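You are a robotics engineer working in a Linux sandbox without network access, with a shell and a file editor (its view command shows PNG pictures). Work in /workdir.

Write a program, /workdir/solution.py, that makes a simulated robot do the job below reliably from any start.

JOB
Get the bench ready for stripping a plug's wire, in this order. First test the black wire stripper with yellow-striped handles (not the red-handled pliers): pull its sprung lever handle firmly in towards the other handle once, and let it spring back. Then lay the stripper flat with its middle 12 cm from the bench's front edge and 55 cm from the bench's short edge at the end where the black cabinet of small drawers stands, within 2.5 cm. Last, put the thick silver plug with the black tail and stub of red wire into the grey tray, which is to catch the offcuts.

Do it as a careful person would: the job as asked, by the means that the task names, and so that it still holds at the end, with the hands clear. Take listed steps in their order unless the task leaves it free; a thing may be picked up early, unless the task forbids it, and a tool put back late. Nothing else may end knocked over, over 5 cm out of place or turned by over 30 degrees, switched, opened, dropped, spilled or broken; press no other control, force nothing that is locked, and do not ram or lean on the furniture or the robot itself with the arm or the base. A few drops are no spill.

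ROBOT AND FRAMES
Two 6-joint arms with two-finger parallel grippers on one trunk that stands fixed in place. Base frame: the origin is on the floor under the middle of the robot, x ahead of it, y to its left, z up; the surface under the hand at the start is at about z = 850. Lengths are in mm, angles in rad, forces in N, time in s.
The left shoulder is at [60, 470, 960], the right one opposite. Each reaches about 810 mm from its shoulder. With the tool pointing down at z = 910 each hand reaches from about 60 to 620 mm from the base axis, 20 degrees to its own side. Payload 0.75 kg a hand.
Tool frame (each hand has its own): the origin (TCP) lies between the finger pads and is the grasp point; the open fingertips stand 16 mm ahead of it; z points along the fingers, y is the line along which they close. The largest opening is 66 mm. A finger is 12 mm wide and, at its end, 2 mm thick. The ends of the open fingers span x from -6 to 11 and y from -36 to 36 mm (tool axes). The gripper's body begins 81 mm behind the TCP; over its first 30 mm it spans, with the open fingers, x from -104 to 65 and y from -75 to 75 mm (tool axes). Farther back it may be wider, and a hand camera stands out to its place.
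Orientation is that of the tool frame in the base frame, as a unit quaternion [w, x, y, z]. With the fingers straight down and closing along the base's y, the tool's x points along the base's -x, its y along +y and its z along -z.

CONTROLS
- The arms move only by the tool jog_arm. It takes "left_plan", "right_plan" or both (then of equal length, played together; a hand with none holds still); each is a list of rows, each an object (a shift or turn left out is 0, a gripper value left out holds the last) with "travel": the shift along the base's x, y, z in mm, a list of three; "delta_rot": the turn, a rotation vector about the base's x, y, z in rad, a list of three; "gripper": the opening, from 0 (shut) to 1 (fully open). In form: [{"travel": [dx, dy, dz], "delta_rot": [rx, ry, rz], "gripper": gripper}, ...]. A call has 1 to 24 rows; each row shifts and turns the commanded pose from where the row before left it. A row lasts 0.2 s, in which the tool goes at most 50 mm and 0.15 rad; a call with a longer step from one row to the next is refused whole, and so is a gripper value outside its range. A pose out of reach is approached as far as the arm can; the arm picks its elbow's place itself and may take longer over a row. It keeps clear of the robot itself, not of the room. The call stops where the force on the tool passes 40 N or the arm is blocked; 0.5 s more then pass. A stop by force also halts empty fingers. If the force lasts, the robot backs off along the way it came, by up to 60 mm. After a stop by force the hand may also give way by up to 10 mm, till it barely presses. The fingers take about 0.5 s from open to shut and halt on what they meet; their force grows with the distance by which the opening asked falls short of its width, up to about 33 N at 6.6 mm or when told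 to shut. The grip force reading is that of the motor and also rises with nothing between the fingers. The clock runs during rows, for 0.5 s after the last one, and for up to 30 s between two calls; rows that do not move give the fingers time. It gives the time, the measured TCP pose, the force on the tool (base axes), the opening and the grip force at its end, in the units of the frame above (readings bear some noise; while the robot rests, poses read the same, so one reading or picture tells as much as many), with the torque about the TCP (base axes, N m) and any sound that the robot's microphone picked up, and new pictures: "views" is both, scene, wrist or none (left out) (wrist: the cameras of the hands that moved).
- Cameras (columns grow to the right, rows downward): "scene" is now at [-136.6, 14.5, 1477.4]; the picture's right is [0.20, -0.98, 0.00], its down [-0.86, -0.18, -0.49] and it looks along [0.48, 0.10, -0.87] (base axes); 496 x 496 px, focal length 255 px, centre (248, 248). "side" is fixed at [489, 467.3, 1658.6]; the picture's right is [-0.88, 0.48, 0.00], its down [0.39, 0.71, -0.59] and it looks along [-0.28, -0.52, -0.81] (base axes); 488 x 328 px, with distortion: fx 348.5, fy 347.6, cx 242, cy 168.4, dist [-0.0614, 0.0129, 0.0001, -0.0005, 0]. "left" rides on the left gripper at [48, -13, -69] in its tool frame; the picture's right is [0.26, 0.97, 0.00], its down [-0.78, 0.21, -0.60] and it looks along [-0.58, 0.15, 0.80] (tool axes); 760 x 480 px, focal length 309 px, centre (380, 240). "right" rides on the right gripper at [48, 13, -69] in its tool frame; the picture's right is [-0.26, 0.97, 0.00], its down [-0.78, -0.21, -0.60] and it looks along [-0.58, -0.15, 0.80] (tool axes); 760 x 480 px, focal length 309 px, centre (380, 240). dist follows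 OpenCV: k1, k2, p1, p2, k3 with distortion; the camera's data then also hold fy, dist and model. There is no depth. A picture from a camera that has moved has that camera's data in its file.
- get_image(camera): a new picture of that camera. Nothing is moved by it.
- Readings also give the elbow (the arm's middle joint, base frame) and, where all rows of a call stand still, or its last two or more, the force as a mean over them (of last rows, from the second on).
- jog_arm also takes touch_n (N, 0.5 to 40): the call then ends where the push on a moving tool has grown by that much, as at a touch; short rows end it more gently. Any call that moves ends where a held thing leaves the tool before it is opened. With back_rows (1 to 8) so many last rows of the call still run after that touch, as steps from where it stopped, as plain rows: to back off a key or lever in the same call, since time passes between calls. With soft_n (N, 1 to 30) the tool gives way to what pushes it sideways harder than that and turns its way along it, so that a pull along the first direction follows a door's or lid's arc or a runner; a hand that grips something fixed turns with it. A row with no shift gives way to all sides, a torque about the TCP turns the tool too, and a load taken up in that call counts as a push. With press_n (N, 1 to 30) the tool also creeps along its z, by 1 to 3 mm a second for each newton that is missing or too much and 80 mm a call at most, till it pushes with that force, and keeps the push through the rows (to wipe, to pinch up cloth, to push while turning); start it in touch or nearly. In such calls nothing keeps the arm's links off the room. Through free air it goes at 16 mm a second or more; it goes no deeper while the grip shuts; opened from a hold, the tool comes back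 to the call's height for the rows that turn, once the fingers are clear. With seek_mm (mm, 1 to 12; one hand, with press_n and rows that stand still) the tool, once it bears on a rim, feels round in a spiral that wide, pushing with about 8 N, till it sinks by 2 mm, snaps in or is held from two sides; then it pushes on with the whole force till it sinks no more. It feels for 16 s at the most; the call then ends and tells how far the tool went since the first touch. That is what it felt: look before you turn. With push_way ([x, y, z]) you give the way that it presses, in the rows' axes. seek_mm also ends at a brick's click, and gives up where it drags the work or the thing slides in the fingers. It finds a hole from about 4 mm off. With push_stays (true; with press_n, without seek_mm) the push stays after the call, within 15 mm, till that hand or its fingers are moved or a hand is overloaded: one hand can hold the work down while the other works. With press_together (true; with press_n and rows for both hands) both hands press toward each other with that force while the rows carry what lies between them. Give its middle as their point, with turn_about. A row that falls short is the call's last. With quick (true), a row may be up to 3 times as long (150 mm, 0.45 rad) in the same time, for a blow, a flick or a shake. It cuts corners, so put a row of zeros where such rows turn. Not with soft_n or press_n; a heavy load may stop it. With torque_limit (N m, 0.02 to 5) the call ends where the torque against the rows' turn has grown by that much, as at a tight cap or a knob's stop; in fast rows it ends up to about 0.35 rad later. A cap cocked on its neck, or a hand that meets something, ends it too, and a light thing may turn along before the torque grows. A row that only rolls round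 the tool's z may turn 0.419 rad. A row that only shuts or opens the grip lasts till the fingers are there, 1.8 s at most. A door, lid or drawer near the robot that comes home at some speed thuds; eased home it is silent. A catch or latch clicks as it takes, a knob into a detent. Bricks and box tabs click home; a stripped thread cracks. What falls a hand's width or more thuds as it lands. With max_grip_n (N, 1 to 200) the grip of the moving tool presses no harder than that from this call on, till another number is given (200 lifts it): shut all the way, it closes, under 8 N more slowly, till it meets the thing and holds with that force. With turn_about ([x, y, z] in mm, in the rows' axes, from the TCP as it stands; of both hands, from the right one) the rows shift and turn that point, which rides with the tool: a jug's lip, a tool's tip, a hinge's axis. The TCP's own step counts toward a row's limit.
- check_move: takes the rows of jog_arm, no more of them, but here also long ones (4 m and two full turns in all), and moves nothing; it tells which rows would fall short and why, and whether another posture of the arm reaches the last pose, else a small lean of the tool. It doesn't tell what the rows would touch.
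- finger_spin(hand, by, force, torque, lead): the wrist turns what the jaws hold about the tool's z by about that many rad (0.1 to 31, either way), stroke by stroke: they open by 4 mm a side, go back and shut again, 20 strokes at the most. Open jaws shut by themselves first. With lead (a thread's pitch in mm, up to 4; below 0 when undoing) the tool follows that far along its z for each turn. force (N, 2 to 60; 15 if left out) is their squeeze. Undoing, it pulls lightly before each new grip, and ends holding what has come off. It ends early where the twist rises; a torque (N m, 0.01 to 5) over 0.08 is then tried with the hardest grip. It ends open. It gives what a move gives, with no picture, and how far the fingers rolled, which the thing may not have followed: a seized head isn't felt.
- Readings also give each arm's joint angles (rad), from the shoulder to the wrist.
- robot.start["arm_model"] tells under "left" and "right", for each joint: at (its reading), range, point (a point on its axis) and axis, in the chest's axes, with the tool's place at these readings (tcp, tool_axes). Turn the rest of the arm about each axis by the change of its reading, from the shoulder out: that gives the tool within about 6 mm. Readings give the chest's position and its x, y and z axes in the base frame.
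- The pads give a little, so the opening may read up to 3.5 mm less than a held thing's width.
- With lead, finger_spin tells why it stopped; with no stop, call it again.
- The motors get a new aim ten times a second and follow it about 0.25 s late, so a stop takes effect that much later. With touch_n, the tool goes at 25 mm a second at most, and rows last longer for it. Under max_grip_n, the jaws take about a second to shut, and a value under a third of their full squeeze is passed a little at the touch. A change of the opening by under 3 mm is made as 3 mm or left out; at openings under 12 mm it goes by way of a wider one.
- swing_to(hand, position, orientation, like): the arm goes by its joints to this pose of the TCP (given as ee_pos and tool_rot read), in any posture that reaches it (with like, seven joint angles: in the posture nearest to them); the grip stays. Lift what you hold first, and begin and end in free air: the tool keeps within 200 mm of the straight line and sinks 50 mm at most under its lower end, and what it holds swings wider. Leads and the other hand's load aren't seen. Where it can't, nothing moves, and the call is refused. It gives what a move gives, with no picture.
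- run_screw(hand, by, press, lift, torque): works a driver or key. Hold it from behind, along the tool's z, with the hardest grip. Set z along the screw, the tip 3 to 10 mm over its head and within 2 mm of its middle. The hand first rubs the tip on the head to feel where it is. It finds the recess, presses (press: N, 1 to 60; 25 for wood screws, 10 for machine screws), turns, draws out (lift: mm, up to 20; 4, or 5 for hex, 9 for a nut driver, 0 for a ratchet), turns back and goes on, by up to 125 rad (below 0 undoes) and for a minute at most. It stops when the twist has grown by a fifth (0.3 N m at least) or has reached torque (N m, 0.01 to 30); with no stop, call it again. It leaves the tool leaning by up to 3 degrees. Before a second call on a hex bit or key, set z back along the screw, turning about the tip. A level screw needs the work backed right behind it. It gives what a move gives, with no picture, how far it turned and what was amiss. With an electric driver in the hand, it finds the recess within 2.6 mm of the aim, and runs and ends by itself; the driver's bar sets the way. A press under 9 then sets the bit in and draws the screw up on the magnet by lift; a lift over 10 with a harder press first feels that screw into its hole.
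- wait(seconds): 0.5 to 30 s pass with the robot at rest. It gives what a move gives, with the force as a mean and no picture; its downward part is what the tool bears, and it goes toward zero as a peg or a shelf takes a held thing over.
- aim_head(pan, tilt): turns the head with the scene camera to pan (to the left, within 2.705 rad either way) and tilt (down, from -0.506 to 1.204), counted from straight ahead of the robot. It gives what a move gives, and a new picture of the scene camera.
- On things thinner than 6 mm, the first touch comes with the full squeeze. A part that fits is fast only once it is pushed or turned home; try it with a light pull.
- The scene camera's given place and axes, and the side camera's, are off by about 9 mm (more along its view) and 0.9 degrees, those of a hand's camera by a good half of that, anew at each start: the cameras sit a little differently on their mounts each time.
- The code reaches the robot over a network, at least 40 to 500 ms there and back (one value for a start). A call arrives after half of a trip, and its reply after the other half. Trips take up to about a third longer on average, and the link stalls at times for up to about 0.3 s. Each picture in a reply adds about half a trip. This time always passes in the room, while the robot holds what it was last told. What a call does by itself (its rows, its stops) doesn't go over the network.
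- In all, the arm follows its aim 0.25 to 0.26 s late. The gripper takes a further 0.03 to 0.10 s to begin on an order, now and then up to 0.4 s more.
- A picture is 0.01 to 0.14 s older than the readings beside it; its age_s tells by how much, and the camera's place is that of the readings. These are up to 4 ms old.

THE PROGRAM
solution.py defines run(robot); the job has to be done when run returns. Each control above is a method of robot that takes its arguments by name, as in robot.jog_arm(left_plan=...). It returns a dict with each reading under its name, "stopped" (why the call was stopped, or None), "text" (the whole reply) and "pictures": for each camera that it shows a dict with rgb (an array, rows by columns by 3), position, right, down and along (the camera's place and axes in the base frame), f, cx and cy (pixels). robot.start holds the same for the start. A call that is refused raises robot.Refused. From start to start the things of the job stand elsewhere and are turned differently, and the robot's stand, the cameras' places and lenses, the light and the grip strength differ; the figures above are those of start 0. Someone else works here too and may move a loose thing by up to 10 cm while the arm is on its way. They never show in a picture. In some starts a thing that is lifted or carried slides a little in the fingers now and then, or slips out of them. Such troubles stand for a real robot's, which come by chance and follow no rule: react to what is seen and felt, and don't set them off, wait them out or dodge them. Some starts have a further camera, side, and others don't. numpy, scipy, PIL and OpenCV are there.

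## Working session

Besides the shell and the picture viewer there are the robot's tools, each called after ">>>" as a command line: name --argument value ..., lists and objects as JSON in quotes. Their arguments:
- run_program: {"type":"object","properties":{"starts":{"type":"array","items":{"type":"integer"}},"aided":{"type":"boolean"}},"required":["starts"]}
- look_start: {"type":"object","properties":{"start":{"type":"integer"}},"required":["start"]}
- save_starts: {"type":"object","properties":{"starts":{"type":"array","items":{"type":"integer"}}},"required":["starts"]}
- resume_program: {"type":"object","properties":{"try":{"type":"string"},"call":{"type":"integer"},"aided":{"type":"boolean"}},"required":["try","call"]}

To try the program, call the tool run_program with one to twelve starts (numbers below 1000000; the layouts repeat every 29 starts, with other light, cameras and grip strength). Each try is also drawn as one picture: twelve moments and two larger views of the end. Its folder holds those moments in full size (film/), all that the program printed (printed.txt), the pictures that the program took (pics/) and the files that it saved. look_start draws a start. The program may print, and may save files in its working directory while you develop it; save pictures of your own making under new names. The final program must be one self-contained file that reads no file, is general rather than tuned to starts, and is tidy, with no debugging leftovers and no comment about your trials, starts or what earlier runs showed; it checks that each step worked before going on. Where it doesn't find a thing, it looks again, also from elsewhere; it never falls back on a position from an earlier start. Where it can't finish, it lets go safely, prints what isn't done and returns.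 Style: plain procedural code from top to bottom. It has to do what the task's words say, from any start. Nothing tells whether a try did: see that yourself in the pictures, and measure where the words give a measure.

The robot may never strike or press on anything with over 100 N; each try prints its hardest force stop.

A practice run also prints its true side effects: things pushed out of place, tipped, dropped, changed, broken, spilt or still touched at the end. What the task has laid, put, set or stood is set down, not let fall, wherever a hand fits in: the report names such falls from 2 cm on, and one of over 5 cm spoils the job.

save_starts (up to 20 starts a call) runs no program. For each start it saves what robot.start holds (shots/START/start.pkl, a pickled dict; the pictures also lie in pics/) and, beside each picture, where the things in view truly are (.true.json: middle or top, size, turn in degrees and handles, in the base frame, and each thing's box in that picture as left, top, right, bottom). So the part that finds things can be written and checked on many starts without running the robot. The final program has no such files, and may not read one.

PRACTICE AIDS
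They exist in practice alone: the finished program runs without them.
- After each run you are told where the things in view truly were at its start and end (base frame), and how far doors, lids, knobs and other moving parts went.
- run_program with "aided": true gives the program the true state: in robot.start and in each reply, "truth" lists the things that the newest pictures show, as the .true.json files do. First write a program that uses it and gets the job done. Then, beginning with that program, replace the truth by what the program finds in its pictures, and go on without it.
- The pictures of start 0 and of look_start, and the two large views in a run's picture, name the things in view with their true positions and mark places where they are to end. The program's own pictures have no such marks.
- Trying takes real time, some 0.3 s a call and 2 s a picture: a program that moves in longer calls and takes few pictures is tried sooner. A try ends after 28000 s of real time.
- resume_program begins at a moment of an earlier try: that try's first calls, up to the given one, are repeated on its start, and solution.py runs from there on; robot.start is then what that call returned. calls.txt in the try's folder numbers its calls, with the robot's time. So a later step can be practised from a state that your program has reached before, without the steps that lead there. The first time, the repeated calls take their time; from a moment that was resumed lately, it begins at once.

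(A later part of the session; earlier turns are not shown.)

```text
truly, at the end (base frame, mm): wire stripper lever middle [324.0, -4.0, 857.0], turned to -0.0 degrees (shut 0.0, open 11.0); wire stripper middle [347.0, 0.0, 856.0], turned -60.0 degrees; workbench front strip top [360.0, -350.0, 850.0], turned -90.0 degrees; xlr plug middle [403.0, -302.0, 860.0], turned -98.0 degrees; grey scrap tray top [400.0, -300.0, 851.0], turned -90.0 degrees; grey scrap tray middle [400.0, -300.0, 862.0], turned -90.0 degrees; sponge middle [550.0, 320.0, 866.0]; small jack plug middle [608.0, -384.0, 855.0], turned -97.0 degrees; new brass piezo disc middle [505.0, -680.0, 850.0], turned -90.0 degrees; mini usb plug middle [605.0, -313.0, 854.0], turned -16.0 degrees; usb plug middle [579.0, -229.0, 854.0], turned 52.0 degrees; green battery cell middle [665.0, 452.0, 859.0], turned 0.0 degrees; purple battery cell middle [665.0, 422.0, 859.0], turned 0.0 degrees; white battery cell middle [665.0, 392.0, 859.0], turned 0.0 degrees; blue parts tray middle [665.0, 410.0, 861.0], turned -90.0 degrees; battery tester middle [560.0, 180.0, 861.0], turned -90.0 degrees
truly, parts that move: wire stripper lever turns from 0 (shut) to 11 (open) degrees: -0 at the start, -0 to 11 on the way, -0 at the end; sprung tester contact slides from 0 (shut) to 3 (open) mm: -0 at the start, -0 to -0 on the way, -0 at the end; pliers arm turns from 0 (shut) to 30 (open) degrees: -0 at the start, -0 to -0 on the way, -0 at the end; recorder record key slides from 0 (shut) to 1 (open) mm: -0 at the start, -0 to -0 on the way, -0 at the end; recorder power key slides from 0 (shut) to 1 (open) mm: -0 at the start, -0 to -0 on the way, -0 at the end; recorder file key slides from 0 (shut) to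 1 (open) mm: -0 at the start, -0 to -0 on the way, -0 at the end; recorder gain minus key slides from 0 (shut) to 1 (open) mm: -0 at the start, -0 to -0 on the way, -0 at the end; recorder mark key slides from 0 (shut) to 1 (open) mm: -0 at the start, -0 to -0 on the way, -0 at the end
Done: finding the bench's edges
Done: testing the stripper's lever
Done: laying the stripper at its place
Done: putting the plug into the tray
Done: checking the stripper's place at the end

start 4014: the program ran to its end; ended at 188 s after 109 calls; force stops 0; side effects: none; picture: runs/015_start4014/film.png
truly, at the start (base frame, mm): wire stripper lever middle [450.0, 205.0, 857.0], turned to -0.0 degrees (shut 0.0, open 11.0); wire stripper middle [471.0, 197.0, 856.0], turned -90.0 degrees; workbench front strip top [410.0, -350.0, 850.0], turned -90.0 degrees; xlr plug middle [519.0, -125.0, 858.0], turned 168.0 degrees; grey scrap tray top [450.0, -300.0, 851.0], turned -90.0 degrees; grey scrap tray middle [450.0, -300.0, 862.0], turned -90.0 degrees; usb plug middle [629.0, -229.0, 854.0], turned 52.0 degrees; pliers arm middle [677.0, -112.0, 854.0], turned to -0.0 degrees (shut 0.0, open 30.0); sprung tester contact middle [590.0, 205.0, 868.0], slid to -0.0 (shut 0.0, open 3.0); usb lead middle [694.0, -190.0, 853.0]; long-nose pliers middle [701.0, -96.0, 854.0], turned -90.0 degrees; mini usb plug middle [655.0, -313.0, 854.0], turned -16.0 degrees; battery tester middle [610.0, 180.0, 861.0], turned -90.0 degrees; small clear bag middle [697.0, -246.0, 850.0], its own corners [[664.0, -199.0, 850.0], [667.0, -295.0, 850.0], [729.0, -294.0, 850.0], [726.0, -198.0, 850.0]], 100% lying open; soldering iron middle [711.0, -115.0, 871.0], turned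 137.0 degrees; small jack plug middle [658.0, -384.0, 855.0], turned -97.0 degrees
truly, at the end (base frame, mm): wire stripper lever middle [360.0, -9.0, 857.0], turned to -0.0 degrees (shut 0.0, open 11.0); wire stripper middle [382.0, -6.0, 856.0], turned -63.0 degrees; workbench front strip top [410.0, -350.0, 850.0], turned -90.0 degrees; xlr plug middle [453.0, -295.0, 860.0], turned -91.0 degrees; grey scrap tray top [445.0, -302.0, 851.0], turned -90.0 degrees; grey scrap tray middle [445.0, -302.0, 862.0], turned -90.0 degrees; sponge middle [600.0, 320.0, 866.0]; new brass piezo disc middle [555.0, -680.0, 850.0], turned -90.0 degrees; small jack plug middle [658.0, -384.0, 855.0], turned -97.0 degrees; mini usb plug middle [655.0, -313.0, 854.0], turned -16.0 degrees; usb plug middle [629.0, -229.0, 854.0], turned 52.0 degrees
truly, parts that move: wire stripper lever turns from 0 (shut) to 11 (open) degrees: -0 at the start, -0 to 11 on the way, -0 at the end; pliers arm turns from 0 (shut) to 30 (open) degrees: -0 at the start, -0 to -0 on the way, -0 at the end; sprung tester contact slides from 0 (shut) to 3 (open) mm: -0 at the start, -0 to -0 on the way, -0 at the end; recorder record key slides from 0 (shut) to 1 (open) mm: -0 at the start, -0 to -0 on the way, -0 at the end; recorder power key slides from 0 (shut) to 1 (open) mm: -0 at the start, -0 to -0 on the way, -0 at the end; recorder file key slides from 0 (shut) to 1 (open) mm: -0 at the start, -0 to -0 on the way, -0 at the end; recorder mark key slides from 0 (shut) to 1 (open) mm: -0 at the start, -0 to -0 on the way, -0 at the end; recorder gain minus key slides from 0 (shut) to 1 (open) mm: -0 at the start, -0 to -0 on the way, -0 at the end
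Done: finding the bench's edges
Done: testing the stripper's lever
Done: laying the stripper at its place
Done: putting the plug into the tray
Done: checking the stripper's place at the end

start 4015: the program ran to its end; ended at 193 s after 113 calls; force stops 0; side effects: none; picture: runs/015_start4015/film.png
truly, at the start (base frame, mm): wire stripper lever middle [270.0, 205.0, 857.0], turned to -0.0 degrees (shut 0.0, open 11.0); wire stripper middle [291.0, 197.0, 856.0], turned -90.0 degrees; workbench front strip top [360.0, -350.0, 850.0], turned -90.0 degrees; xlr plug middle [475.0, -105.0, 858.0], turned 59.0 degrees; grey scrap tray top [400.0, -300.0, 851.0], turned -90.0 degrees; grey scrap tray middle [400.0, -300.0, 862.0], turned -90.0 degrees; sprung tester contact middle [540.0, 205.0, 868.0], slid to -0.0 (shut 0.0, open 3.0); battery tester middle [560.0, 180.0, 861.0], turned -90.0 degrees; sponge middle [550.0, 320.0, 866.0]; usb plug middle [579.0, -229.0, 854.0], turned 52.0 degrees; pliers arm middle [627.0, -112.0, 854.0], turned to -0.0 degrees (shut 0.0, open 30.0); usb lead middle [644.0, -190.0, 853.0]; mini usb plug middle [605.0, -313.0, 854.0], turned -16.0 degrees; long-nose pliers middle [651.0, -96.0, 854.0], turned -90.0 degrees; small clear bag middle [647.0, -246.0, 850.0], its own corners [[614.0, -199.0, 850.0], [617.0, -295.0, 850.0], [679.0, -294.0, 850.0], [676.0, -198.0, 850.0]], 100% lying open; soldering iron middle [661.0, -115.0, 871.0], turned 137.0 degrees
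truly, at the end (base frame, mm): wire stripper lever middle [315.0, -3.0, 857.0], turned to -0.0 degrees (shut 0.0, open 11.0); wire stripper middle [337.0, 0.0, 856.0], turned -62.0 degrees; workbench front strip top [360.0, -350.0, 850.0], turned -90.0 degrees; xlr plug middle [405.0, -298.0, 860.0], turned 84.0 degrees; grey scrap tray top [400.0, -300.0, 851.0], turned -90.0 degrees; grey scrap tray middle [400.0, -300.0, 862.0], turned -90.0 degrees; sponge middle [550.0, 320.0, 866.0]; small jack plug middle [608.0, -384.0, 855.0], turned -97.0 degrees; new brass piezo disc middle [505.0, -680.0, 850.0], turned -90.0 degrees; mini usb plug middle [605.0, -313.0, 854.0], turned -16.0 degrees; sprung tester contact middle [540.0, 205.0, 868.0], slid to -0.0 (shut 0.0, open 3.0); usb plug middle [579.0, -229.0, 854.0], turned 52.0 degrees; blue parts tray middle [665.0, 410.0, 861.0], turned -90.0 degrees; battery tester middle [560.0, 180.0, 861.0], turned -90.0 degrees; small clear bag middle [647.0, -246.0, 850.0], its own corners [[614.0, -199.0, 850.0], [617.0, -295.0, 850.0], [679.0, -294.0, 850.0], [676.0, -198.0, 850.0]], 100% lying open
truly, parts that move: wire stripper lever turns from 0 (shut) to 11 (open) degrees: -0 at the start, -0 to 11 on the way, -0 at the end; sprung tester contact slides from 0 (shut) to 3 (open) mm: -0 at the start, -0 to -0 on the way, -0 at the end; pliers arm turns from 0 (shut) to 30 (open) degrees: -0 at the start, -0 to -0 on the way, -0 at the end; recorder record key slides from 0 (shut) to 1 (open) mm: -0 at the start, -0 to -0 on the way, -0 at the end; recorder power key slides from 0 (shut) to 1 (open) mm: -0 at the start, -0 to -0 on the way, -0 at the end; recorder file key slides from 0 (shut) to 1 (open) mm: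 -0 at the start, -0 to -0 on the way, -0 at the end; recorder gain minus key slides from 0 (shut) to 1 (open) mm: -0 at the start, -0 to -0 on the way, -0 at the end; recorder mark key slides from 0 (shut) to 1 (open) mm: -0 at the start, -0 to -0 on the way, -0 at the end
Done: finding the bench's edges
Done: testing the stripper's lever
Done: laying the stripper at its place
Done: putting the plug into the tray
Done: checking the stripper's place at the end

start 4016: the program ran to its end; ended at 223 s after 147 calls; force stops 0; side effects: none; picture: runs/015_start4016/film.png
truly, at the start (base frame, mm): wire stripper lever middle [411.0, 297.0, 857.0], turned to -0.0 degrees (shut 0.0, open 11.0); wire stripper middle [432.0, 289.0, 856.0], turned -90.0 degrees; workbench front strip top [360.0, -250.0, 850.0], turned -90.0 degrees; xlr plug middle [343.0, -104.0, 858.0], turned -170.0 degrees; grey scrap tray top [400.0, -200.0, 851.0], turned -90.0 degrees; grey scrap tray middle [400.0, -200.0, 862.0], turned -90.0 degrees; usb plug middle [579.0, -129.0, 854.0], turned 52.0 degrees; mini usb plug middle [605.0, -213.0, 854.0], turned -16.0 degrees; pliers arm middle [627.0, -12.0, 854.0], turned to -0.0 degrees (shut 0.0, open 30.0); usb lead middle [644.0, -90.0, 853.0]; small clear bag middle [647.0, -147.0, 850.0], its own corners [[614.0, -99.0, 850.0], [617.0, -195.0, 850.0], [679.0, -194.0, 850.0], [676.0, -98.0, 850.0]], 100% lying open; small jack plug middle [608.0, -284.0, 855.0], turned -97.0 degrees; long-nose pliers middle [651.0, 4.0, 854.0], turned -90.0 degrees; sprung tester contact middle [540.0, 305.0, 868.0], slid to -0.0 (shut 0.0, open 3.0); soldering iron middle [661.0, -15.0, 871.0], turned 137.0 degrees; usb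 lead end middle [692.0, -185.0, 854.0]
truly, at the end (base frame, mm): wire stripper lever middle [324.0, 100.0, 857.0], turned to -0.0 degrees (shut 0.0, open 11.0); wire stripper middle [347.0, 104.0, 856.0], turned -59.0 degrees; workbench front strip top [360.0, -250.0, 850.0], turned -90.0 degrees; xlr plug middle [400.0, -203.0, 860.0], turned -88.0 degrees; grey scrap tray top [398.0, -202.0, 851.0], turned -90.0 degrees; sponge middle [550.0, 420.0, 866.0]; new brass piezo disc middle [505.0, -580.0, 850.0], turned -90.0 degrees; grey scrap tray middle [398.0, -202.0, 862.0], turned -90.0 degrees; battery tester middle [560.0, 280.0, 861.0], turned -90.0 degrees; brass tip cleaner middle [525.0, -710.0, 859.0], turned -90.0 degrees; small jack plug middle [608.0, -284.0, 855.0], turned -97.0 degrees; tip cleaner tray middle [525.0, -710.0, 854.0], turned -90.0 degrees; blue parts tray middle [665.0, 510.0, 861.0], turned -90.0 degrees; mini usb plug middle [605.0, -213.0, 854.0], turned -16.0 degrees; soldering iron cord middle [700.0, -462.0, 856.0]
truly, parts that move: wire stripper lever turns from 0 (shut) to 11 (open) degrees: -0 at the start, -0 to 11 on the way, -0 at the end; pliers arm turns from 0 (shut) to 30 (open) degrees: -0 at the start, -0 to -0 on the way, -0 at the end; sprung tester contact slides from 0 (shut) to 3 (open) mm: -0 at the start, -0 to -0 on the way, -0 at the end; recorder record key slides from 0 (shut) to 1 (open) mm: -0 at the start, -0 to -0 on the way, -0 at the end; recorder power key slides from 0 (shut) to 1 (open) mm: -0 at the start, -0 to -0 on the way, -0 at the end; recorder file key slides from 0 (shut) to 1 (open) mm: -0 at the start, -0 to -0 on the way, -0 at the end; recorder gain minus key slides from 0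 (shut) to 1 (open) mm: -0 at the start, -0 to -0 on the way, -0 at the end; recorder mark key slides from 0 (shut) to 1 (open) mm: -0 at the start, -0 to -0 on the way, -0 at the end
Done: finding the bench's edges
Done: testing the stripper's lever
The left hand has lost its hold.
Done: laying the stripper at its place
Done: putting the plug into the tray
Done: checking the stripper's place at the end

start 4017: the program ran to its end; ended at 170 s after 112 calls; force stops 0; side effects: none; picture: runs/015_start4017/film.png
truly, at the start (base frame, mm): wire stripper lever middle [395.0, 213.0, 857.0], turned to -0.0 degrees (shut 0.0, open 11.0); wire stripper middle [416.0, 205.0, 856.0], turned -90.0 degrees; workbench front strip top [410.0, -350.0, 850.0], turned -90.0 degrees; xlr plug middle [342.0, -132.0, 858.0], turned 89.0 degrees; grey scrap tray top [450.0, -300.0, 851.0], turned -90.0 degrees; grey scrap tray middle [450.0, -300.0, 862.0], turned -90.0 degrees; sprung tester contact middle [590.0, 205.0, 868.0], slid to -0.0 (shut 0.0, open 3.0); battery tester middle [610.0, 180.0, 861.0], turned -90.0 degrees; sponge middle [600.0, 320.0, 866.0]; usb plug middle [629.0, -229.0, 854.0], turned 52.0 degrees; pliers arm middle [677.0, -112.0, 854.0], turned to -0.0 degrees (shut 0.0, open 30.0); mini usb plug middle [655.0, -313.0, 854.0], turned -16.0 degrees
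truly, at the end (base frame, mm): wire stripper lever middle [372.0, -5.0, 857.0], turned to -0.0 degrees (shut 0.0, open 11.0); wire stripper middle [395.0, -1.0, 856.0], turned -60.0 degrees; workbench front strip top [410.0, -350.0, 850.0], turned -90.0 degrees; xlr plug middle [444.0, -298.0, 860.0], turned 88.0 degrees; grey scrap tray top [446.0, -302.0, 851.0], turned -90.0 degrees; grey scrap tray middle [446.0, -302.0, 862.0], turned -90.0 degrees; sponge middle [600.0, 320.0, 866.0]; new brass piezo disc middle [555.0, -680.0, 850.0], turned -90.0 degrees; small jack plug middle [658.0, -384.0, 855.0], turned -97.0 degrees; mini usb plug middle [655.0, -313.0, 854.0], turned -16.0 degrees; usb plug middle [629.0, -229.0, 854.0], turned 52.0 degrees
truly, parts that move: wire stripper lever turns from 0 (shut) to 11 (open) degrees: -0 at the start, -0 to 11 on the way, -0 at the end; sprung tester contact slides from 0 (shut) to 3 (open) mm: -0 at the start, -0 to -0 on the way, -0 at the end; pliers arm turns from 0 (shut) to 30 (open) degrees: -0 at the start, -0 to -0 on the way, -0 at the end; recorder record key slides from 0 (shut) to 1 (open) mm: -0 at the start, -0 to -0 on the way, -0 at the end; recorder stop key slides from 0 (shut) to 1 (open) mm: -0 at the start, -0 to -0 on the way, -0 at the end; recorder power key slides from 0 (shut) to 1 (open) mm: -0 at the start, -0 to -0 on the way, -0 at the end; recorder file key slides from 0 (shut) to 1 (open) mm: -0 at the start, -0 to -0 on the way, -0 at the end; recorder gain minus key slides from 0 (shut) to 1 (open) mm: -0 at the start, -0 to -0 on the way, -0 at the end
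Done: finding the bench's edges
Done: testing the stripper's lever
Done: laying the stripper at its place
Done: putting the plug into the tray
Done: checking the stripper's place at the end

start 4018: the program ran to its end; ended at 193 s after 125 calls; force stops 0; side effects: none; picture: runs/015_start4018/film.png
truly, at the start (base frame, mm): wire stripper lever middle [389.0, 263.0, 857.0], turned to -0.0 degrees (shut 0.0, open 11.0); wire stripper middle [410.0, 255.0, 856.0], turned -90.0 degrees; workbench front strip top [360.0, -300.0, 850.0], turned -90.0 degrees; xlr plug middle [294.0, -227.0, 858.0], turned 180.0 degrees; grey scrap tray top [400.0, -250.0, 851.0], turned -90.0 degrees; sprung tester contact middle [540.0, 255.0, 868.0], slid to -0.0 (shut 0.0, open 3.0); grey scrap tray middle [400.0, -250.0, 862.0], turned -90.0 degrees; battery tester middle [560.0, 230.0, 861.0], turned -90.0 degrees; sponge middle [550.0, 370.0, 866.0]; usb plug middle [579.0, -179.0, 854.0], turned 52.0 degrees; pliers arm middle [627.0, -62.0, 854.0], turned to -0.0 degrees (shut 0.0, open 30.0); usb lead middle [644.0, -140.0, 853.0]; long-nose pliers middle [651.0, -46.0, 854.0], turned -90.0 degrees; mini usb plug middle [605.0, -263.0, 854.0], turned -16.0 degrees; small clear bag middle [647.0, -197.0, 850.0], its own corners [[614.0, -149.0, 850.0], [617.0, -245.0, 850.0], [679.0, -244.0, 850.0], [676.0, -148.0, 850.0]], 100% lying open; soldering iron middle [661.0, -65.0, 871.0], turned 137.0 degrees
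truly, at the end (base frame, mm): wire stripper lever middle [326.0, 53.0, 857.0], turned to -0.0 degrees (shut 0.0, open 11.0); wire stripper middle [349.0, 56.0, 856.0], turned -63.0 degrees; workbench front strip top [360.0, -300.0, 850.0], turned -90.0 degrees; xlr plug middle [401.0, -246.0, 860.0], turned -94.0 degrees; grey scrap tray top [399.0, -251.0, 851.0], turned -89.0 degrees; grey scrap tray middle [399.0, -251.0, 862.0], turned -89.0 degrees; sponge middle [550.0, 370.0, 866.0]; new brass piezo disc middle [505.0, -630.0, 850.0], turned -90.0 degrees; sprung tester contact middle [540.0, 255.0, 868.0], slid to -0.0 (shut 0.0, open 3.0); small jack plug middle [608.0, -334.0, 855.0], turned -97.0 degrees; battery tester middle [560.0, 230.0, 861.0], turned -90.0 degrees; mini usb plug middle [605.0, -263.0, 854.0], turned -16.0 degrees; white battery cell middle [665.0, 442.0, 859.0], turned 0.0 degrees; purple battery cell middle [665.0, 472.0, 859.0], turned 0.0 degrees; blue parts tray middle [665.0, 460.0, 861.0], turned -90.0 degrees; green battery cell middle [665.0, 502.0, 859.0], turned 0.0 degrees
truly, parts that move: wire stripper lever turns from 0 (shut) to 11 (open) degrees: -0 at the start, -0 to 11 on the way, -0 at the end; sprung tester contact slides from 0 (shut) to 3 (open) mm: -0 at the start, -0 to -0 on the way, -0 at the end; pliers arm turns from 0 (shut) to 30 (open) degrees: -0 at the start, -0 to -0 on the way, -0 at the end; recorder power key slides from 0 (shut) to 1 (open) mm: -0 at the start, -0 to -0 on the way, -0 at the end; recorder file key slides from 0 (shut) to 1 (open) mm: -0 at the start, -0 to -0 on the way, -0 at the end; recorder gain minus key slides from 0 (shut) to 1 (open) mm: -0 at the start, -0 to -0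 on the way, -0 at the end
Done: finding the bench's edges
Done: testing the stripper's lever
Done: laying the stripper at its place
Done: putting the plug into the tray
Done: checking the stripper's place at the end

start 4019: the program ran to its end; ended at 224 s after 139 calls; force stops 0; side effects: none; picture: runs/015_start4019/film.png
truly, at the start (base frame, mm): wire stripper lever middle [426.0, 245.0, 857.0], turned to -0.0 degrees (shut 0.0, open 11.0); wire stripper middle [447.0, 237.0, 856.0], turned -90.0 degrees; workbench front strip top [410.0, -300.0, 850.0], turned -90.0 degrees; xlr plug middle [515.0, -110.0, 858.0], turned -164.0 degrees; grey scrap tray top [450.0, -250.0, 851.0], turned -90.0 degrees; grey scrap tray middle [450.0, -250.0, 862.0], turned -90.0 degrees; sprung tester contact middle [590.0, 255.0, 868.0], slid to -0.0 (shut 0.0, open 3.0); battery tester middle [610.0, 230.0, 861.0], turned -90.0 degrees; usb plug middle [629.0, -179.0, 854.0], turned 52.0 degrees; sponge middle [600.0, 370.0, 866.0]; pliers arm middle [677.0, -62.0, 854.0], turned to -0.0 degrees (shut 0.0, open 30.0); mini usb plug middle [655.0, -263.0, 854.0], turned -16.0 degrees; usb lead middle [694.0, -140.0, 853.0]; small clear bag middle [697.0, -196.0, 850.0], its own corners [[664.0, -149.0, 850.0], [667.0, -245.0, 850.0], [729.0, -244.0, 850.0], [726.0, -148.0, 850.0]], 100% lying open; long-nose pliers middle [701.0, -46.0, 854.0], turned -90.0 degrees; small jack plug middle [658.0, -334.0, 855.0], turned -97.0 degrees
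truly, at the end (base frame, mm): wire stripper lever middle [373.0, 45.0, 857.0], turned to -0.0 degrees (shut 0.0, open 11.0); wire stripper middle [395.0, 48.0, 856.0], turned -62.0 degrees; workbench front strip top [410.0, -300.0, 850.0], turned -90.0 degrees; xlr plug middle [456.0, -255.0, 860.0], turned -89.0 degrees; grey scrap tray top [450.0, -250.0, 851.0], turned -90.0 degrees; grey scrap tray middle [450.0, -250.0, 862.0], turned -90.0 degrees; sponge middle [600.0, 370.0, 866.0]; new brass piezo disc middle [555.0, -630.0, 850.0], turned -90.0 degrees; battery tester middle [610.0, 230.0, 861.0], turned -90.0 degrees; small jack plug middle [658.0, -334.0, 855.0], turned -97.0 degrees; mini usb plug middle [655.0, -263.0, 854.0], turned -16.0 degrees
truly, parts that move: wire stripper lever turns from 0 (shut) to 11 (open) degrees: -0 at the start, -0 to 11 on the way, -0 at the end; sprung tester contact slides from 0 (shut) to 3 (open) mm: -0 at the start, -0 to -0 on the way, -0 at the end; pliers arm turns from 0 (shut) to 30 (open) degrees: -0 at the start, -0 to -0 on the way, -0 at the end; recorder record key slides from 0 (shut) to 1 (open) mm: -0 at the start, -0 to -0 on the way, -0 at the end; recorder power key slides from 0 (shut) to 1 (open) mm: -0 at the start, -0 to -0 on the way, -0 at the end; recorder file key slides from 0 (shut) to 1 (open) mm: -0 at the start, -0 to -0 on the way, -0 at the end; recorder gain minus key slides from 0 (shut) to 1 (open) mm: -0 at the start, -0 to -0 on the way, -0 at the end; recorder mark key slides from 0 (shut) to 1 (open) mm: -0 at the start, -0 to -0 on the way, -0 at the end
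Done: finding the bench's edges
Done: testing the stripper's lever
The left hand has lost its hold.
Done: laying the stripper at its place
Done: putting the plug into the tray
Done: checking the stripper's place at the end

start 4020: the program ran to its end; ended at 152 s after 106 calls; force stops 0; side effects: none; picture: runs/015_start4020/film.png
truly, at the start (base frame, mm): wire stripper lever middle [324.0, 196.0, 857.0], turned to -0.0 degrees (shut 0.0, open 11.0); wire stripper middle [345.0, 188.0, 856.0], turned -90.0 degrees; workbench front strip top [360.0, -350.0, 850.0], turned -90.0 degrees; xlr plug middle [436.0, -145.0, 858.0], turned -81.0 degrees; grey scrap tray top [400.0, -300.0, 851.0], turned -90.0 degrees; grey scrap tray middle [400.0, -300.0, 862.0], turned -90.0 degrees; sprung tester contact middle [540.0, 205.0, 868.0], slid to -0.0 (shut 0.0, open 3.0); battery tester middle [560.0, 180.0, 861.0], turned -90.0 degrees; usb plug middle [579.0, -229.0, 854.0], turned 52.0 degrees; sponge middle [550.0, 320.0, 866.0]; pliers arm middle [627.0, -112.0, 854.0], turned to -0.0 degrees (shut 0.0, open 30.0); usb lead middle [644.0, -190.0, 853.0]
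truly, at the end (base frame, mm): wire stripper lever middle [314.0, -5.0, 857.0], turned to -0.0 degrees (shut 0.0, open 11.0); wire stripper middle [337.0, -2.0, 856.0], turned -64.0 degrees; workbench front strip top [360.0, -350.0, 850.0], turned -90.0 degrees; xlr plug middle [393.0, -303.0, 860.0], turned -87.0 degrees; grey scrap tray top [405.0, -302.0, 851.0], turned -90.0 degrees; grey scrap tray middle [405.0, -302.0, 862.0], turned -90.0 degrees; sponge middle [550.0, 320.0, 866.0]; small jack plug middle [608.0, -384.0, 855.0], turned -97.0 degrees; new brass piezo disc middle [505.0, -680.0, 850.0], turned -90.0 degrees; sprung tester contact middle [540.0, 205.0, 868.0], slid to -0.0 (shut 0.0, open 3.0); mini usb plug middle [605.0, -313.0, 854.0], turned -16.0 degrees; usb plug middle [579.0, -229.0, 854.0], turned 52.0 degrees; green battery cell middle [665.0, 452.0, 859.0], turned 0.0 degrees; purple battery cell middle [665.0, 422.0, 859.0], turned 0.0 degrees; white battery cell middle [665.0, 392.0, 859.0], turned 0.0 degrees; blue parts tray middle [665.0, 410.0, 861.0], turned -90.0 degrees
truly, parts that move: wire stripper lever turns from 0 (shut) to 11 (open) degrees: -0 at the start, -0 to 11 on the way, -0 at the end; sprung tester contact slides from 0 (shut) to 3 (open) mm: -0 at the start, -0 to -0 on the way, -0 at the end; pliers arm turns from 0 (shut) to 30 (open) degrees: -0 at the start, -0 to -0 on the way, -0 at the end; recorder record key slides from 0 (shut) to 1 (open) mm: -0 at the start, -0 to -0 on the way, -0 at the end; recorder power key slides from 0 (shut) to 1 (open) mm: -0 at the start, -0 to -0 on the way, -0 at the end; recorder file key slides from 0 (shut) to 1 (open) mm: -0 at the start, -0 to -0 on the way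, -0 at the end; recorder gain minus key slides from 0 (shut) to 1 (open) mm: -0 at the start, -0 to -0 on the way, -0 at the end; recorder mark key slides from 0 (shut) to 1 (open) mm: -0 at the start, -0 to -0 on the way, -0 at the end
Done: finding the bench's edges
Done: testing the stripper's lever
Done: laying the stripper at its place
Done: putting the plug into the tray
Done: checking the stripper's place at the end

start 4021: the program ran to its end; ended at 192 s after 118 calls; force stops 0; side effects: none; picture: runs/015_start4021/film.png
truly, at the start (base frame, mm): wire stripper lever middle [400.0, 251.0, 857.0], turned to -0.0 degrees (shut 0.0, open 11.0); wire stripper middle [421.0, 243.0, 856.0], turned -90.0 degrees; workbench front strip top [360.0, -300.0, 850.0], turned -90.0 degrees; xlr plug middle [374.0, -84.0, 858.0], turned 18.0 degrees; grey scrap tray top [400.0, -250.0, 851.0], turned -90.0 degrees; grey scrap tray middle [400.0, -250.0, 862.0], turned -90.0 degrees; usb plug middle [579.0, -179.0, 854.0], turned 52.0 degrees; pliers arm middle [627.0, -62.0, 854.0], turned to -0.0 degrees (shut 0.0, open 30.0); sprung tester contact middle [540.0, 255.0, 868.0], slid to -0.0 (shut 0.0, open 3.0); usb lead middle [644.0, -140.0, 853.0]; mini usb plug middle [605.0, -263.0, 854.0], turned -16.0 degrees; battery tester middle [560.0, 230.0, 861.0], turned -90.0 degrees; long-nose pliers middle [651.0, -46.0, 854.0], turned -90.0 degrees; small clear bag middle [647.0, -196.0, 850.0], its own corners [[614.0, -149.0, 850.0], [617.0, -245.0, 850.0], [679.0, -244.0, 850.0], [676.0, -148.0, 850.0]], 100% lying open; soldering iron middle [661.0, -65.0, 871.0], turned 137.0 degrees; small jack plug middle [608.0, -334.0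, 855.0], turned -97.0 degrees
truly, at the end (base frame, mm): wire stripper lever middle [322.0, 43.0, 857.0], turned to -0.0 degrees (shut 0.0, open 11.0); wire stripper middle [344.0, 46.0, 856.0], turned -63.0 degrees; workbench front strip top [360.0, -300.0, 850.0], turned -90.0 degrees; xlr plug middle [399.0, -242.0, 860.0], turned 90.0 degrees; grey scrap tray top [400.0, -250.0, 851.0], turned -90.0 degrees; grey scrap tray middle [400.0, -250.0, 862.0], turned -90.0 degrees; sponge middle [550.0, 370.0, 866.0]; new brass piezo disc middle [505.0, -630.0, 850.0], turned -90.0 degrees; small jack plug middle [608.0, -334.0, 855.0], turned -97.0 degrees; battery tester middle [560.0, 230.0, 861.0], turned -90.0 degrees; mini usb plug middle [605.0, -263.0, 854.0], turned -16.0 degrees; white battery cell middle [665.0, 442.0, 859.0], turned 0.0 degrees; purple battery cell middle [665.0, 472.0, 859.0], turned 0.0 degrees; blue parts tray middle [665.0, 460.0, 861.0], turned -90.0 degrees; green battery cell middle [665.0, 502.0, 859.0], turned 0.0 degrees; brass tip cleaner middle [525.0, -760.0, 859.0], turned -90.0 degrees
truly, parts that move: wire stripper lever turns from 0 (shut) to 11 (open) degrees: -0 at the start, -0 to 11 on the way, -0 at the end; pliers arm turns from 0 (shut) to 30 (open) degrees: -0 at the start, -0 to -0 on the way, -0 at the end; sprung tester contact slides from 0 (shut) to 3 (open) mm: -0 at the start, -0 to -0 on the way, -0 at the end; recorder gain minus key slides from 0 (shut) to 1 (open) mm: -0 at the start, -0 to -0 on the way, -0 at the end; recorder gain plus key slides from 0 (shut) to 1 (open) mm: -0 at the start, -0 to -0 on the way, -0 at the end; recorder power key slides from 0 (shut) to 1 (open) mm: -0 at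 the start, -0 to -0 on the way, -0 at the end; recorder file key slides from 0 (shut) to 1 (open) mm: -0 at the start, -0 to -0 on the way, -0 at the end
Done: finding the bench's edges
Done: testing the stripper's lever
Done: laying the stripper at its place
Done: putting the plug into the tray
Done: checking the stripper's place at the end
```

View /workdir/runs/015_start4016/film.png

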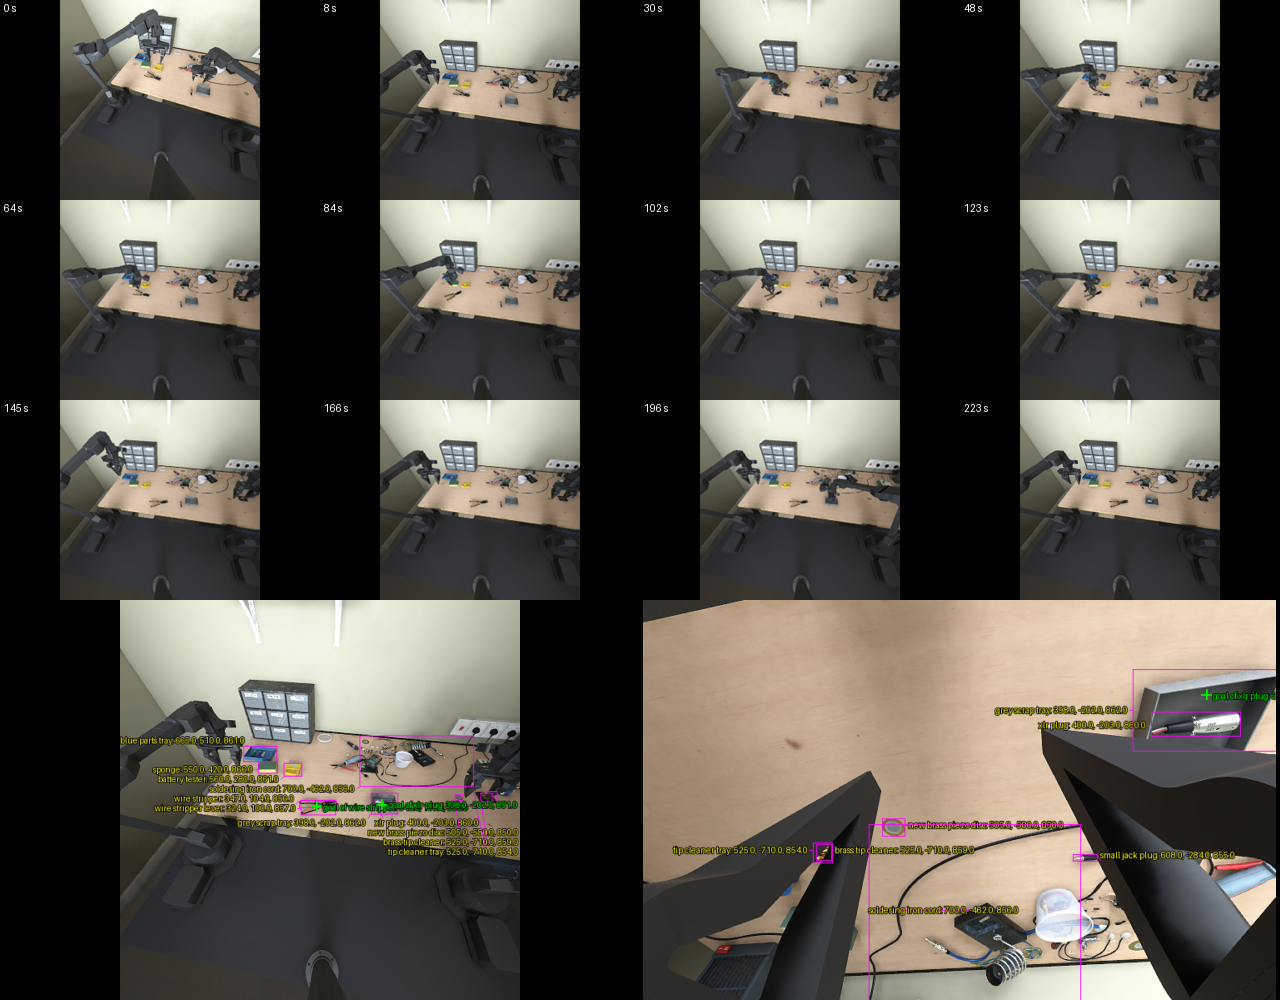

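>>> run_program --starts '[4022,4023,4024,4025,4026,4027,4028,4029,4030,4031,4036,4038]'

```text
start 4022: the program ran to its end; ended at 159 s after 105 calls; force stops 0; side effects: none; picture: runs/016_start4022/film.png
truly, at the start (base frame, mm): wire stripper lever middle [339.0, 321.0, 857.0], turned to -0.0 degrees (shut 0.0, open 11.0); wire stripper middle [360.0, 313.0, 856.0], turned -90.0 degrees; workbench front strip top [360.0, -250.0, 850.0], turned -90.0 degrees; xlr plug middle [299.0, -63.0, 858.0], turned 149.0 degrees; grey scrap tray top [400.0, -200.0, 851.0], turned -90.0 degrees; grey scrap tray middle [400.0, -200.0, 862.0], turned -90.0 degrees; sprung tester contact middle [540.0, 305.0, 868.0], slid to -0.0 (shut 0.0, open 3.0); usb plug middle [579.0, -129.0, 854.0], turned 52.0 degrees; battery tester middle [560.0, 280.0, 861.0], turned -90.0 degrees; sponge middle [550.0, 420.0, 866.0]; pliers arm middle [627.0, -12.0, 854.0], turned to -0.0 degrees (shut 0.0, open 30.0); usb lead middle [644.0, -90.0, 853.0]; mini usb plug middle [605.0, -213.0, 854.0], turned -16.0 degrees; long-nose pliers middle [651.0, 4.0, 854.0], turned -90.0 degrees; small clear bag middle [647.0, -146.0, 850.0], its own corners [[614.0, -99.0, 850.0], [617.0, -195.0, 850.0], [679.0, -194.0, 850.0], [676.0, -98.0, 850.0]], 100% lying open; small jack plug middle [608.0, -284.0, 855.0], turned -97.0 degrees
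truly, at the end (base frame, mm): wire stripper lever middle [318.0, 95.0, 857.0], turned to -0.0 degrees (shut 0.0, open 11.0); wire stripper middle [340.0, 98.0, 856.0], turned -63.0 degrees; workbench front strip top [360.0, -250.0, 850.0], turned -90.0 degrees; xlr plug middle [403.0, -198.0, 860.0], turned 90.0 degrees; grey scrap tray top [399.0, -201.0, 851.0], turned -90.0 degrees; sponge middle [550.0, 420.0, 866.0]; new brass piezo disc middle [505.0, -580.0, 850.0], turned -90.0 degrees; grey scrap tray middle [399.0, -201.0, 862.0], turned -90.0 degrees; battery tester middle [560.0, 280.0, 861.0], turned -90.0 degrees; brass tip cleaner middle [525.0, -710.0, 859.0], turned -90.0 degrees; tip cleaner tray middle [525.0, -710.0, 854.0], turned -90.0 degrees; small jack plug middle [608.0, -284.0, 855.0], turned -97.0 degrees; white battery cell middle [665.0, 492.0, 859.0], turned 0.0 degrees; blue parts tray middle [665.0, 510.0, 861.0], turned -90.0 degrees; purple battery cell middle [665.0, 522.0, 859.0], turned 0.0 degrees; green battery cell middle [665.0, 552.0, 859.0], turned 0.0 degrees
truly, parts that move: wire stripper lever turns from 0 (shut) to 11 (open) degrees: -0 at the start, -0 to 11 on the way, -0 at the end; sprung tester contact slides from 0 (shut) to 3 (open) mm: -0 at the start, -0 to -0 on the way, -0 at the end; pliers arm turns from 0 (shut) to 30 (open) degrees: -0 at the start, -0 to -0 on the way, -0 at the end; recorder record key slides from 0 (shut) to 1 (open) mm: -0 at the start, -0 to -0 on the way, -0 at the end; recorder power key slides from 0 (shut) to 1 (open) mm: -0 at the start, -0 to -0 on the way, -0 at the end; recorder file key slides from 0 (shut) to 1 (open) mm: -0 at the start, -0 to -0 on the way, -0 at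 the end; recorder gain minus key slides from 0 (shut) to 1 (open) mm: -0 at the start, -0 to -0 on the way, -0 at the end; recorder erase key slides from 0 (shut) to 1 (open) mm: -0 at the start, -0 to -0 on the way, -0 at the end
Done: finding the bench's edges
Done: testing the stripper's lever
Done: laying the stripper at its place
Done: putting the plug into the tray
Done: checking the stripper's place at the end

start 4023: the program ran to its end; ended at 157 s after 105 calls; force stops 0; side effects: none; picture: runs/016_start4023/film.png
truly, at the start (base frame, mm): wire stripper lever middle [376.0, 249.0, 857.0], turned to -0.0 degrees (shut 0.0, open 11.0); wire stripper middle [397.0, 241.0, 856.0], turned -90.0 degrees; workbench front strip top [360.0, -300.0, 850.0], turned -90.0 degrees; xlr plug middle [475.0, -50.0, 858.0], turned -63.0 degrees; grey scrap tray top [400.0, -250.0, 851.0], turned -90.0 degrees; grey scrap tray middle [400.0, -250.0, 862.0], turned -90.0 degrees; sprung tester contact middle [540.0, 255.0, 868.0], slid to -0.0 (shut 0.0, open 3.0); battery tester middle [560.0, 230.0, 861.0], turned -90.0 degrees; usb plug middle [579.0, -179.0, 854.0], turned 52.0 degrees; sponge middle [550.0, 370.0, 866.0]; pliers arm middle [627.0, -62.0, 854.0], turned to -0.0 degrees (shut 0.0, open 30.0); mini usb plug middle [605.0, -263.0, 854.0], turned -16.0 degrees; usb lead middle [644.0, -140.0, 853.0]; small clear bag middle [647.0, -196.0, 850.0], its own corners [[614.0, -149.0, 850.0], [617.0, -245.0, 850.0], [679.0, -244.0, 850.0], [676.0, -148.0, 850.0]], 100% lying open; long-nose pliers middle [651.0, -46.0, 854.0], turned -90.0 degrees; small jack plug middle [608.0, -334.0, 855.0], turned -97.0 degrees
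truly, at the end (base frame, mm): wire stripper lever middle [320.0, 44.0, 857.0], turned to -0.0 degrees (shut 0.0, open 11.0); wire stripper middle [342.0, 48.0, 856.0], turned -61.0 degrees; workbench front strip top [360.0, -300.0, 850.0], turned -90.0 degrees; xlr plug middle [400.0, -255.0, 860.0], turned -99.0 degrees; grey scrap tray top [400.0, -250.0, 851.0], turned -90.0 degrees; grey scrap tray middle [400.0, -250.0, 862.0], turned -90.0 degrees; sponge middle [550.0, 370.0, 866.0]; new brass piezo disc middle [505.0, -630.0, 850.0], turned -90.0 degrees; sprung tester contact middle [540.0, 255.0, 868.0], slid to -0.0 (shut 0.0, open 3.0); small jack plug middle [608.0, -334.0, 855.0], turned -97.0 degrees; battery tester middle [560.0, 230.0, 861.0], turned -90.0 degrees; mini usb plug middle [605.0, -263.0, 854.0], turned -16.0 degrees; white battery cell middle [665.0, 442.0, 859.0], turned 0.0 degrees; purple battery cell middle [665.0, 472.0, 859.0], turned 0.0 degrees; blue parts tray middle [665.0, 460.0, 861.0], turned -90.0 degrees; green battery cell middle [665.0, 502.0, 859.0], turned 0.0 degrees
truly, parts that move: wire stripper lever turns from 0 (shut) to 11 (open) degrees: -0 at the start, -0 to 11 on the way, -0 at the end; sprung tester contact slides from 0 (shut) to 3 (open) mm: -0 at the start, -0 to -0 on the way, -0 at the end; pliers arm turns from 0 (shut) to 30 (open) degrees: -0 at the start, -0 to -0 on the way, -0 at the end; recorder record key slides from 0 (shut) to 1 (open) mm: -0 at the start, -0 to -0 on the way, -0 at the end; recorder power key slides from 0 (shut) to 1 (open) mm: -0 at the start, -0 to -0 on the way, -0 at the end; recorder file key slides from 0 (shut) to 1 (open) mm: -0 at the start, -0 to -0 on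 the way, -0 at the end; recorder gain minus key slides from 0 (shut) to 1 (open) mm: -0 at the start, -0 to -0 on the way, -0 at the end; recorder mark key slides from 0 (shut) to 1 (open) mm: -0 at the start, -0 to -0 on the way, -0 at the end
Done: finding the bench's edges
Done: testing the stripper's lever
Done: laying the stripper at its place
Done: putting the plug into the tray
Done: checking the stripper's place at the end

start 4024: the program ran to its end; ended at 159 s after 105 calls; force stops 0; side effects: none; picture: runs/016_start4024/film.png
truly, at the start (base frame, mm): wire stripper lever middle [298.0, 241.0, 857.0], turned to -0.0 degrees (shut 0.0, open 11.0); wire stripper middle [319.0, 233.0, 856.0], turned -90.0 degrees; workbench front strip top [360.0, -300.0, 850.0], turned -90.0 degrees; xlr plug middle [375.0, -120.0, 858.0], turned 47.0 degrees; grey scrap tray top [400.0, -250.0, 851.0], turned -90.0 degrees; grey scrap tray middle [400.0, -250.0, 862.0], turned -90.0 degrees; sprung tester contact middle [540.0, 255.0, 868.0], slid to -0.0 (shut 0.0, open 3.0); battery tester middle [560.0, 230.0, 861.0], turned -90.0 degrees; sponge middle [550.0, 370.0, 866.0]; usb plug middle [579.0, -179.0, 854.0], turned 52.0 degrees; pliers arm middle [627.0, -62.0, 854.0], turned to -0.0 degrees (shut 0.0, open 30.0); usb lead middle [644.0, -140.0, 853.0]; mini usb plug middle [605.0, -263.0, 854.0], turned -16.0 degrees; long-nose pliers middle [651.0, -46.0, 854.0], turned -90.0 degrees; small clear bag middle [647.0, -196.0, 850.0], its own corners [[614.0, -149.0, 850.0], [617.0, -245.0, 850.0], [679.0, -244.0, 850.0], [676.0, -148.0, 850.0]], 100% lying open
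truly, at the end (base frame, mm): wire stripper lever middle [315.0, 44.0, 857.0], turned to -0.0 degrees (shut 0.0, open 11.0); wire stripper middle [337.0, 46.0, 856.0], turned -64.0 degrees; workbench front strip top [360.0, -300.0, 850.0], turned -90.0 degrees; xlr plug middle [404.0, -245.0, 860.0], turned 85.0 degrees; grey scrap tray top [400.0, -250.0, 851.0], turned -90.0 degrees; grey scrap tray middle [400.0, -250.0, 862.0], turned -90.0 degrees; sponge middle [550.0, 370.0, 866.0]; new brass piezo disc middle [505.0, -630.0, 850.0], turned -90.0 degrees; small jack plug middle [608.0, -334.0, 855.0], turned -97.0 degrees; battery tester middle [560.0, 230.0, 861.0], turned -90.0 degrees; mini usb plug middle [605.0, -263.0, 854.0], turned -16.0 degrees; white battery cell middle [665.0, 442.0, 859.0], turned 0.0 degrees; purple battery cell middle [665.0, 472.0, 859.0], turned 0.0 degrees; blue parts tray middle [665.0, 460.0, 861.0], turned -90.0 degrees; green battery cell middle [665.0, 502.0, 859.0], turned 0.0 degrees; brass tip cleaner middle [525.0, -760.0, 859.0], turned -90.0 degrees
truly, parts that move: wire stripper lever turns from 0 (shut) to 11 (open) degrees: -0 at the start, -0 to 11 on the way, -0 at the end; sprung tester contact slides from 0 (shut) to 3 (open) mm: -0 at the start, -0 to -0 on the way, -0 at the end; pliers arm turns from 0 (shut) to 30 (open) degrees: -0 at the start, -0 to -0 on the way, -0 at the end; recorder record key slides from 0 (shut) to 1 (open) mm: -0 at the start, -0 to -0 on the way, -0 at the end; recorder power key slides from 0 (shut) to 1 (open) mm: -0 at the start, -0 to -0 on the way, -0 at the end; recorder file key slides from 0 (shut) to 1 (open) mm: -0 at the start, -0 to -0 on the way, -0 at the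 end; recorder gain minus key slides from 0 (shut) to 1 (open) mm: -0 at the start, -0 to -0 on the way, -0 at the end; recorder mark key slides from 0 (shut) to 1 (open) mm: -0 at the start, -0 to -0 on the way, -0 at the end
Done: finding the bench's edges
Done: testing the stripper's lever
Done: laying the stripper at its place
Done: putting the plug into the tray
Done: checking the stripper's place at the end

start 4025: the program ran to its end; ended at 199 s after 113 calls; force stops 0; side effects: none; picture: runs/016_start4025/film.png
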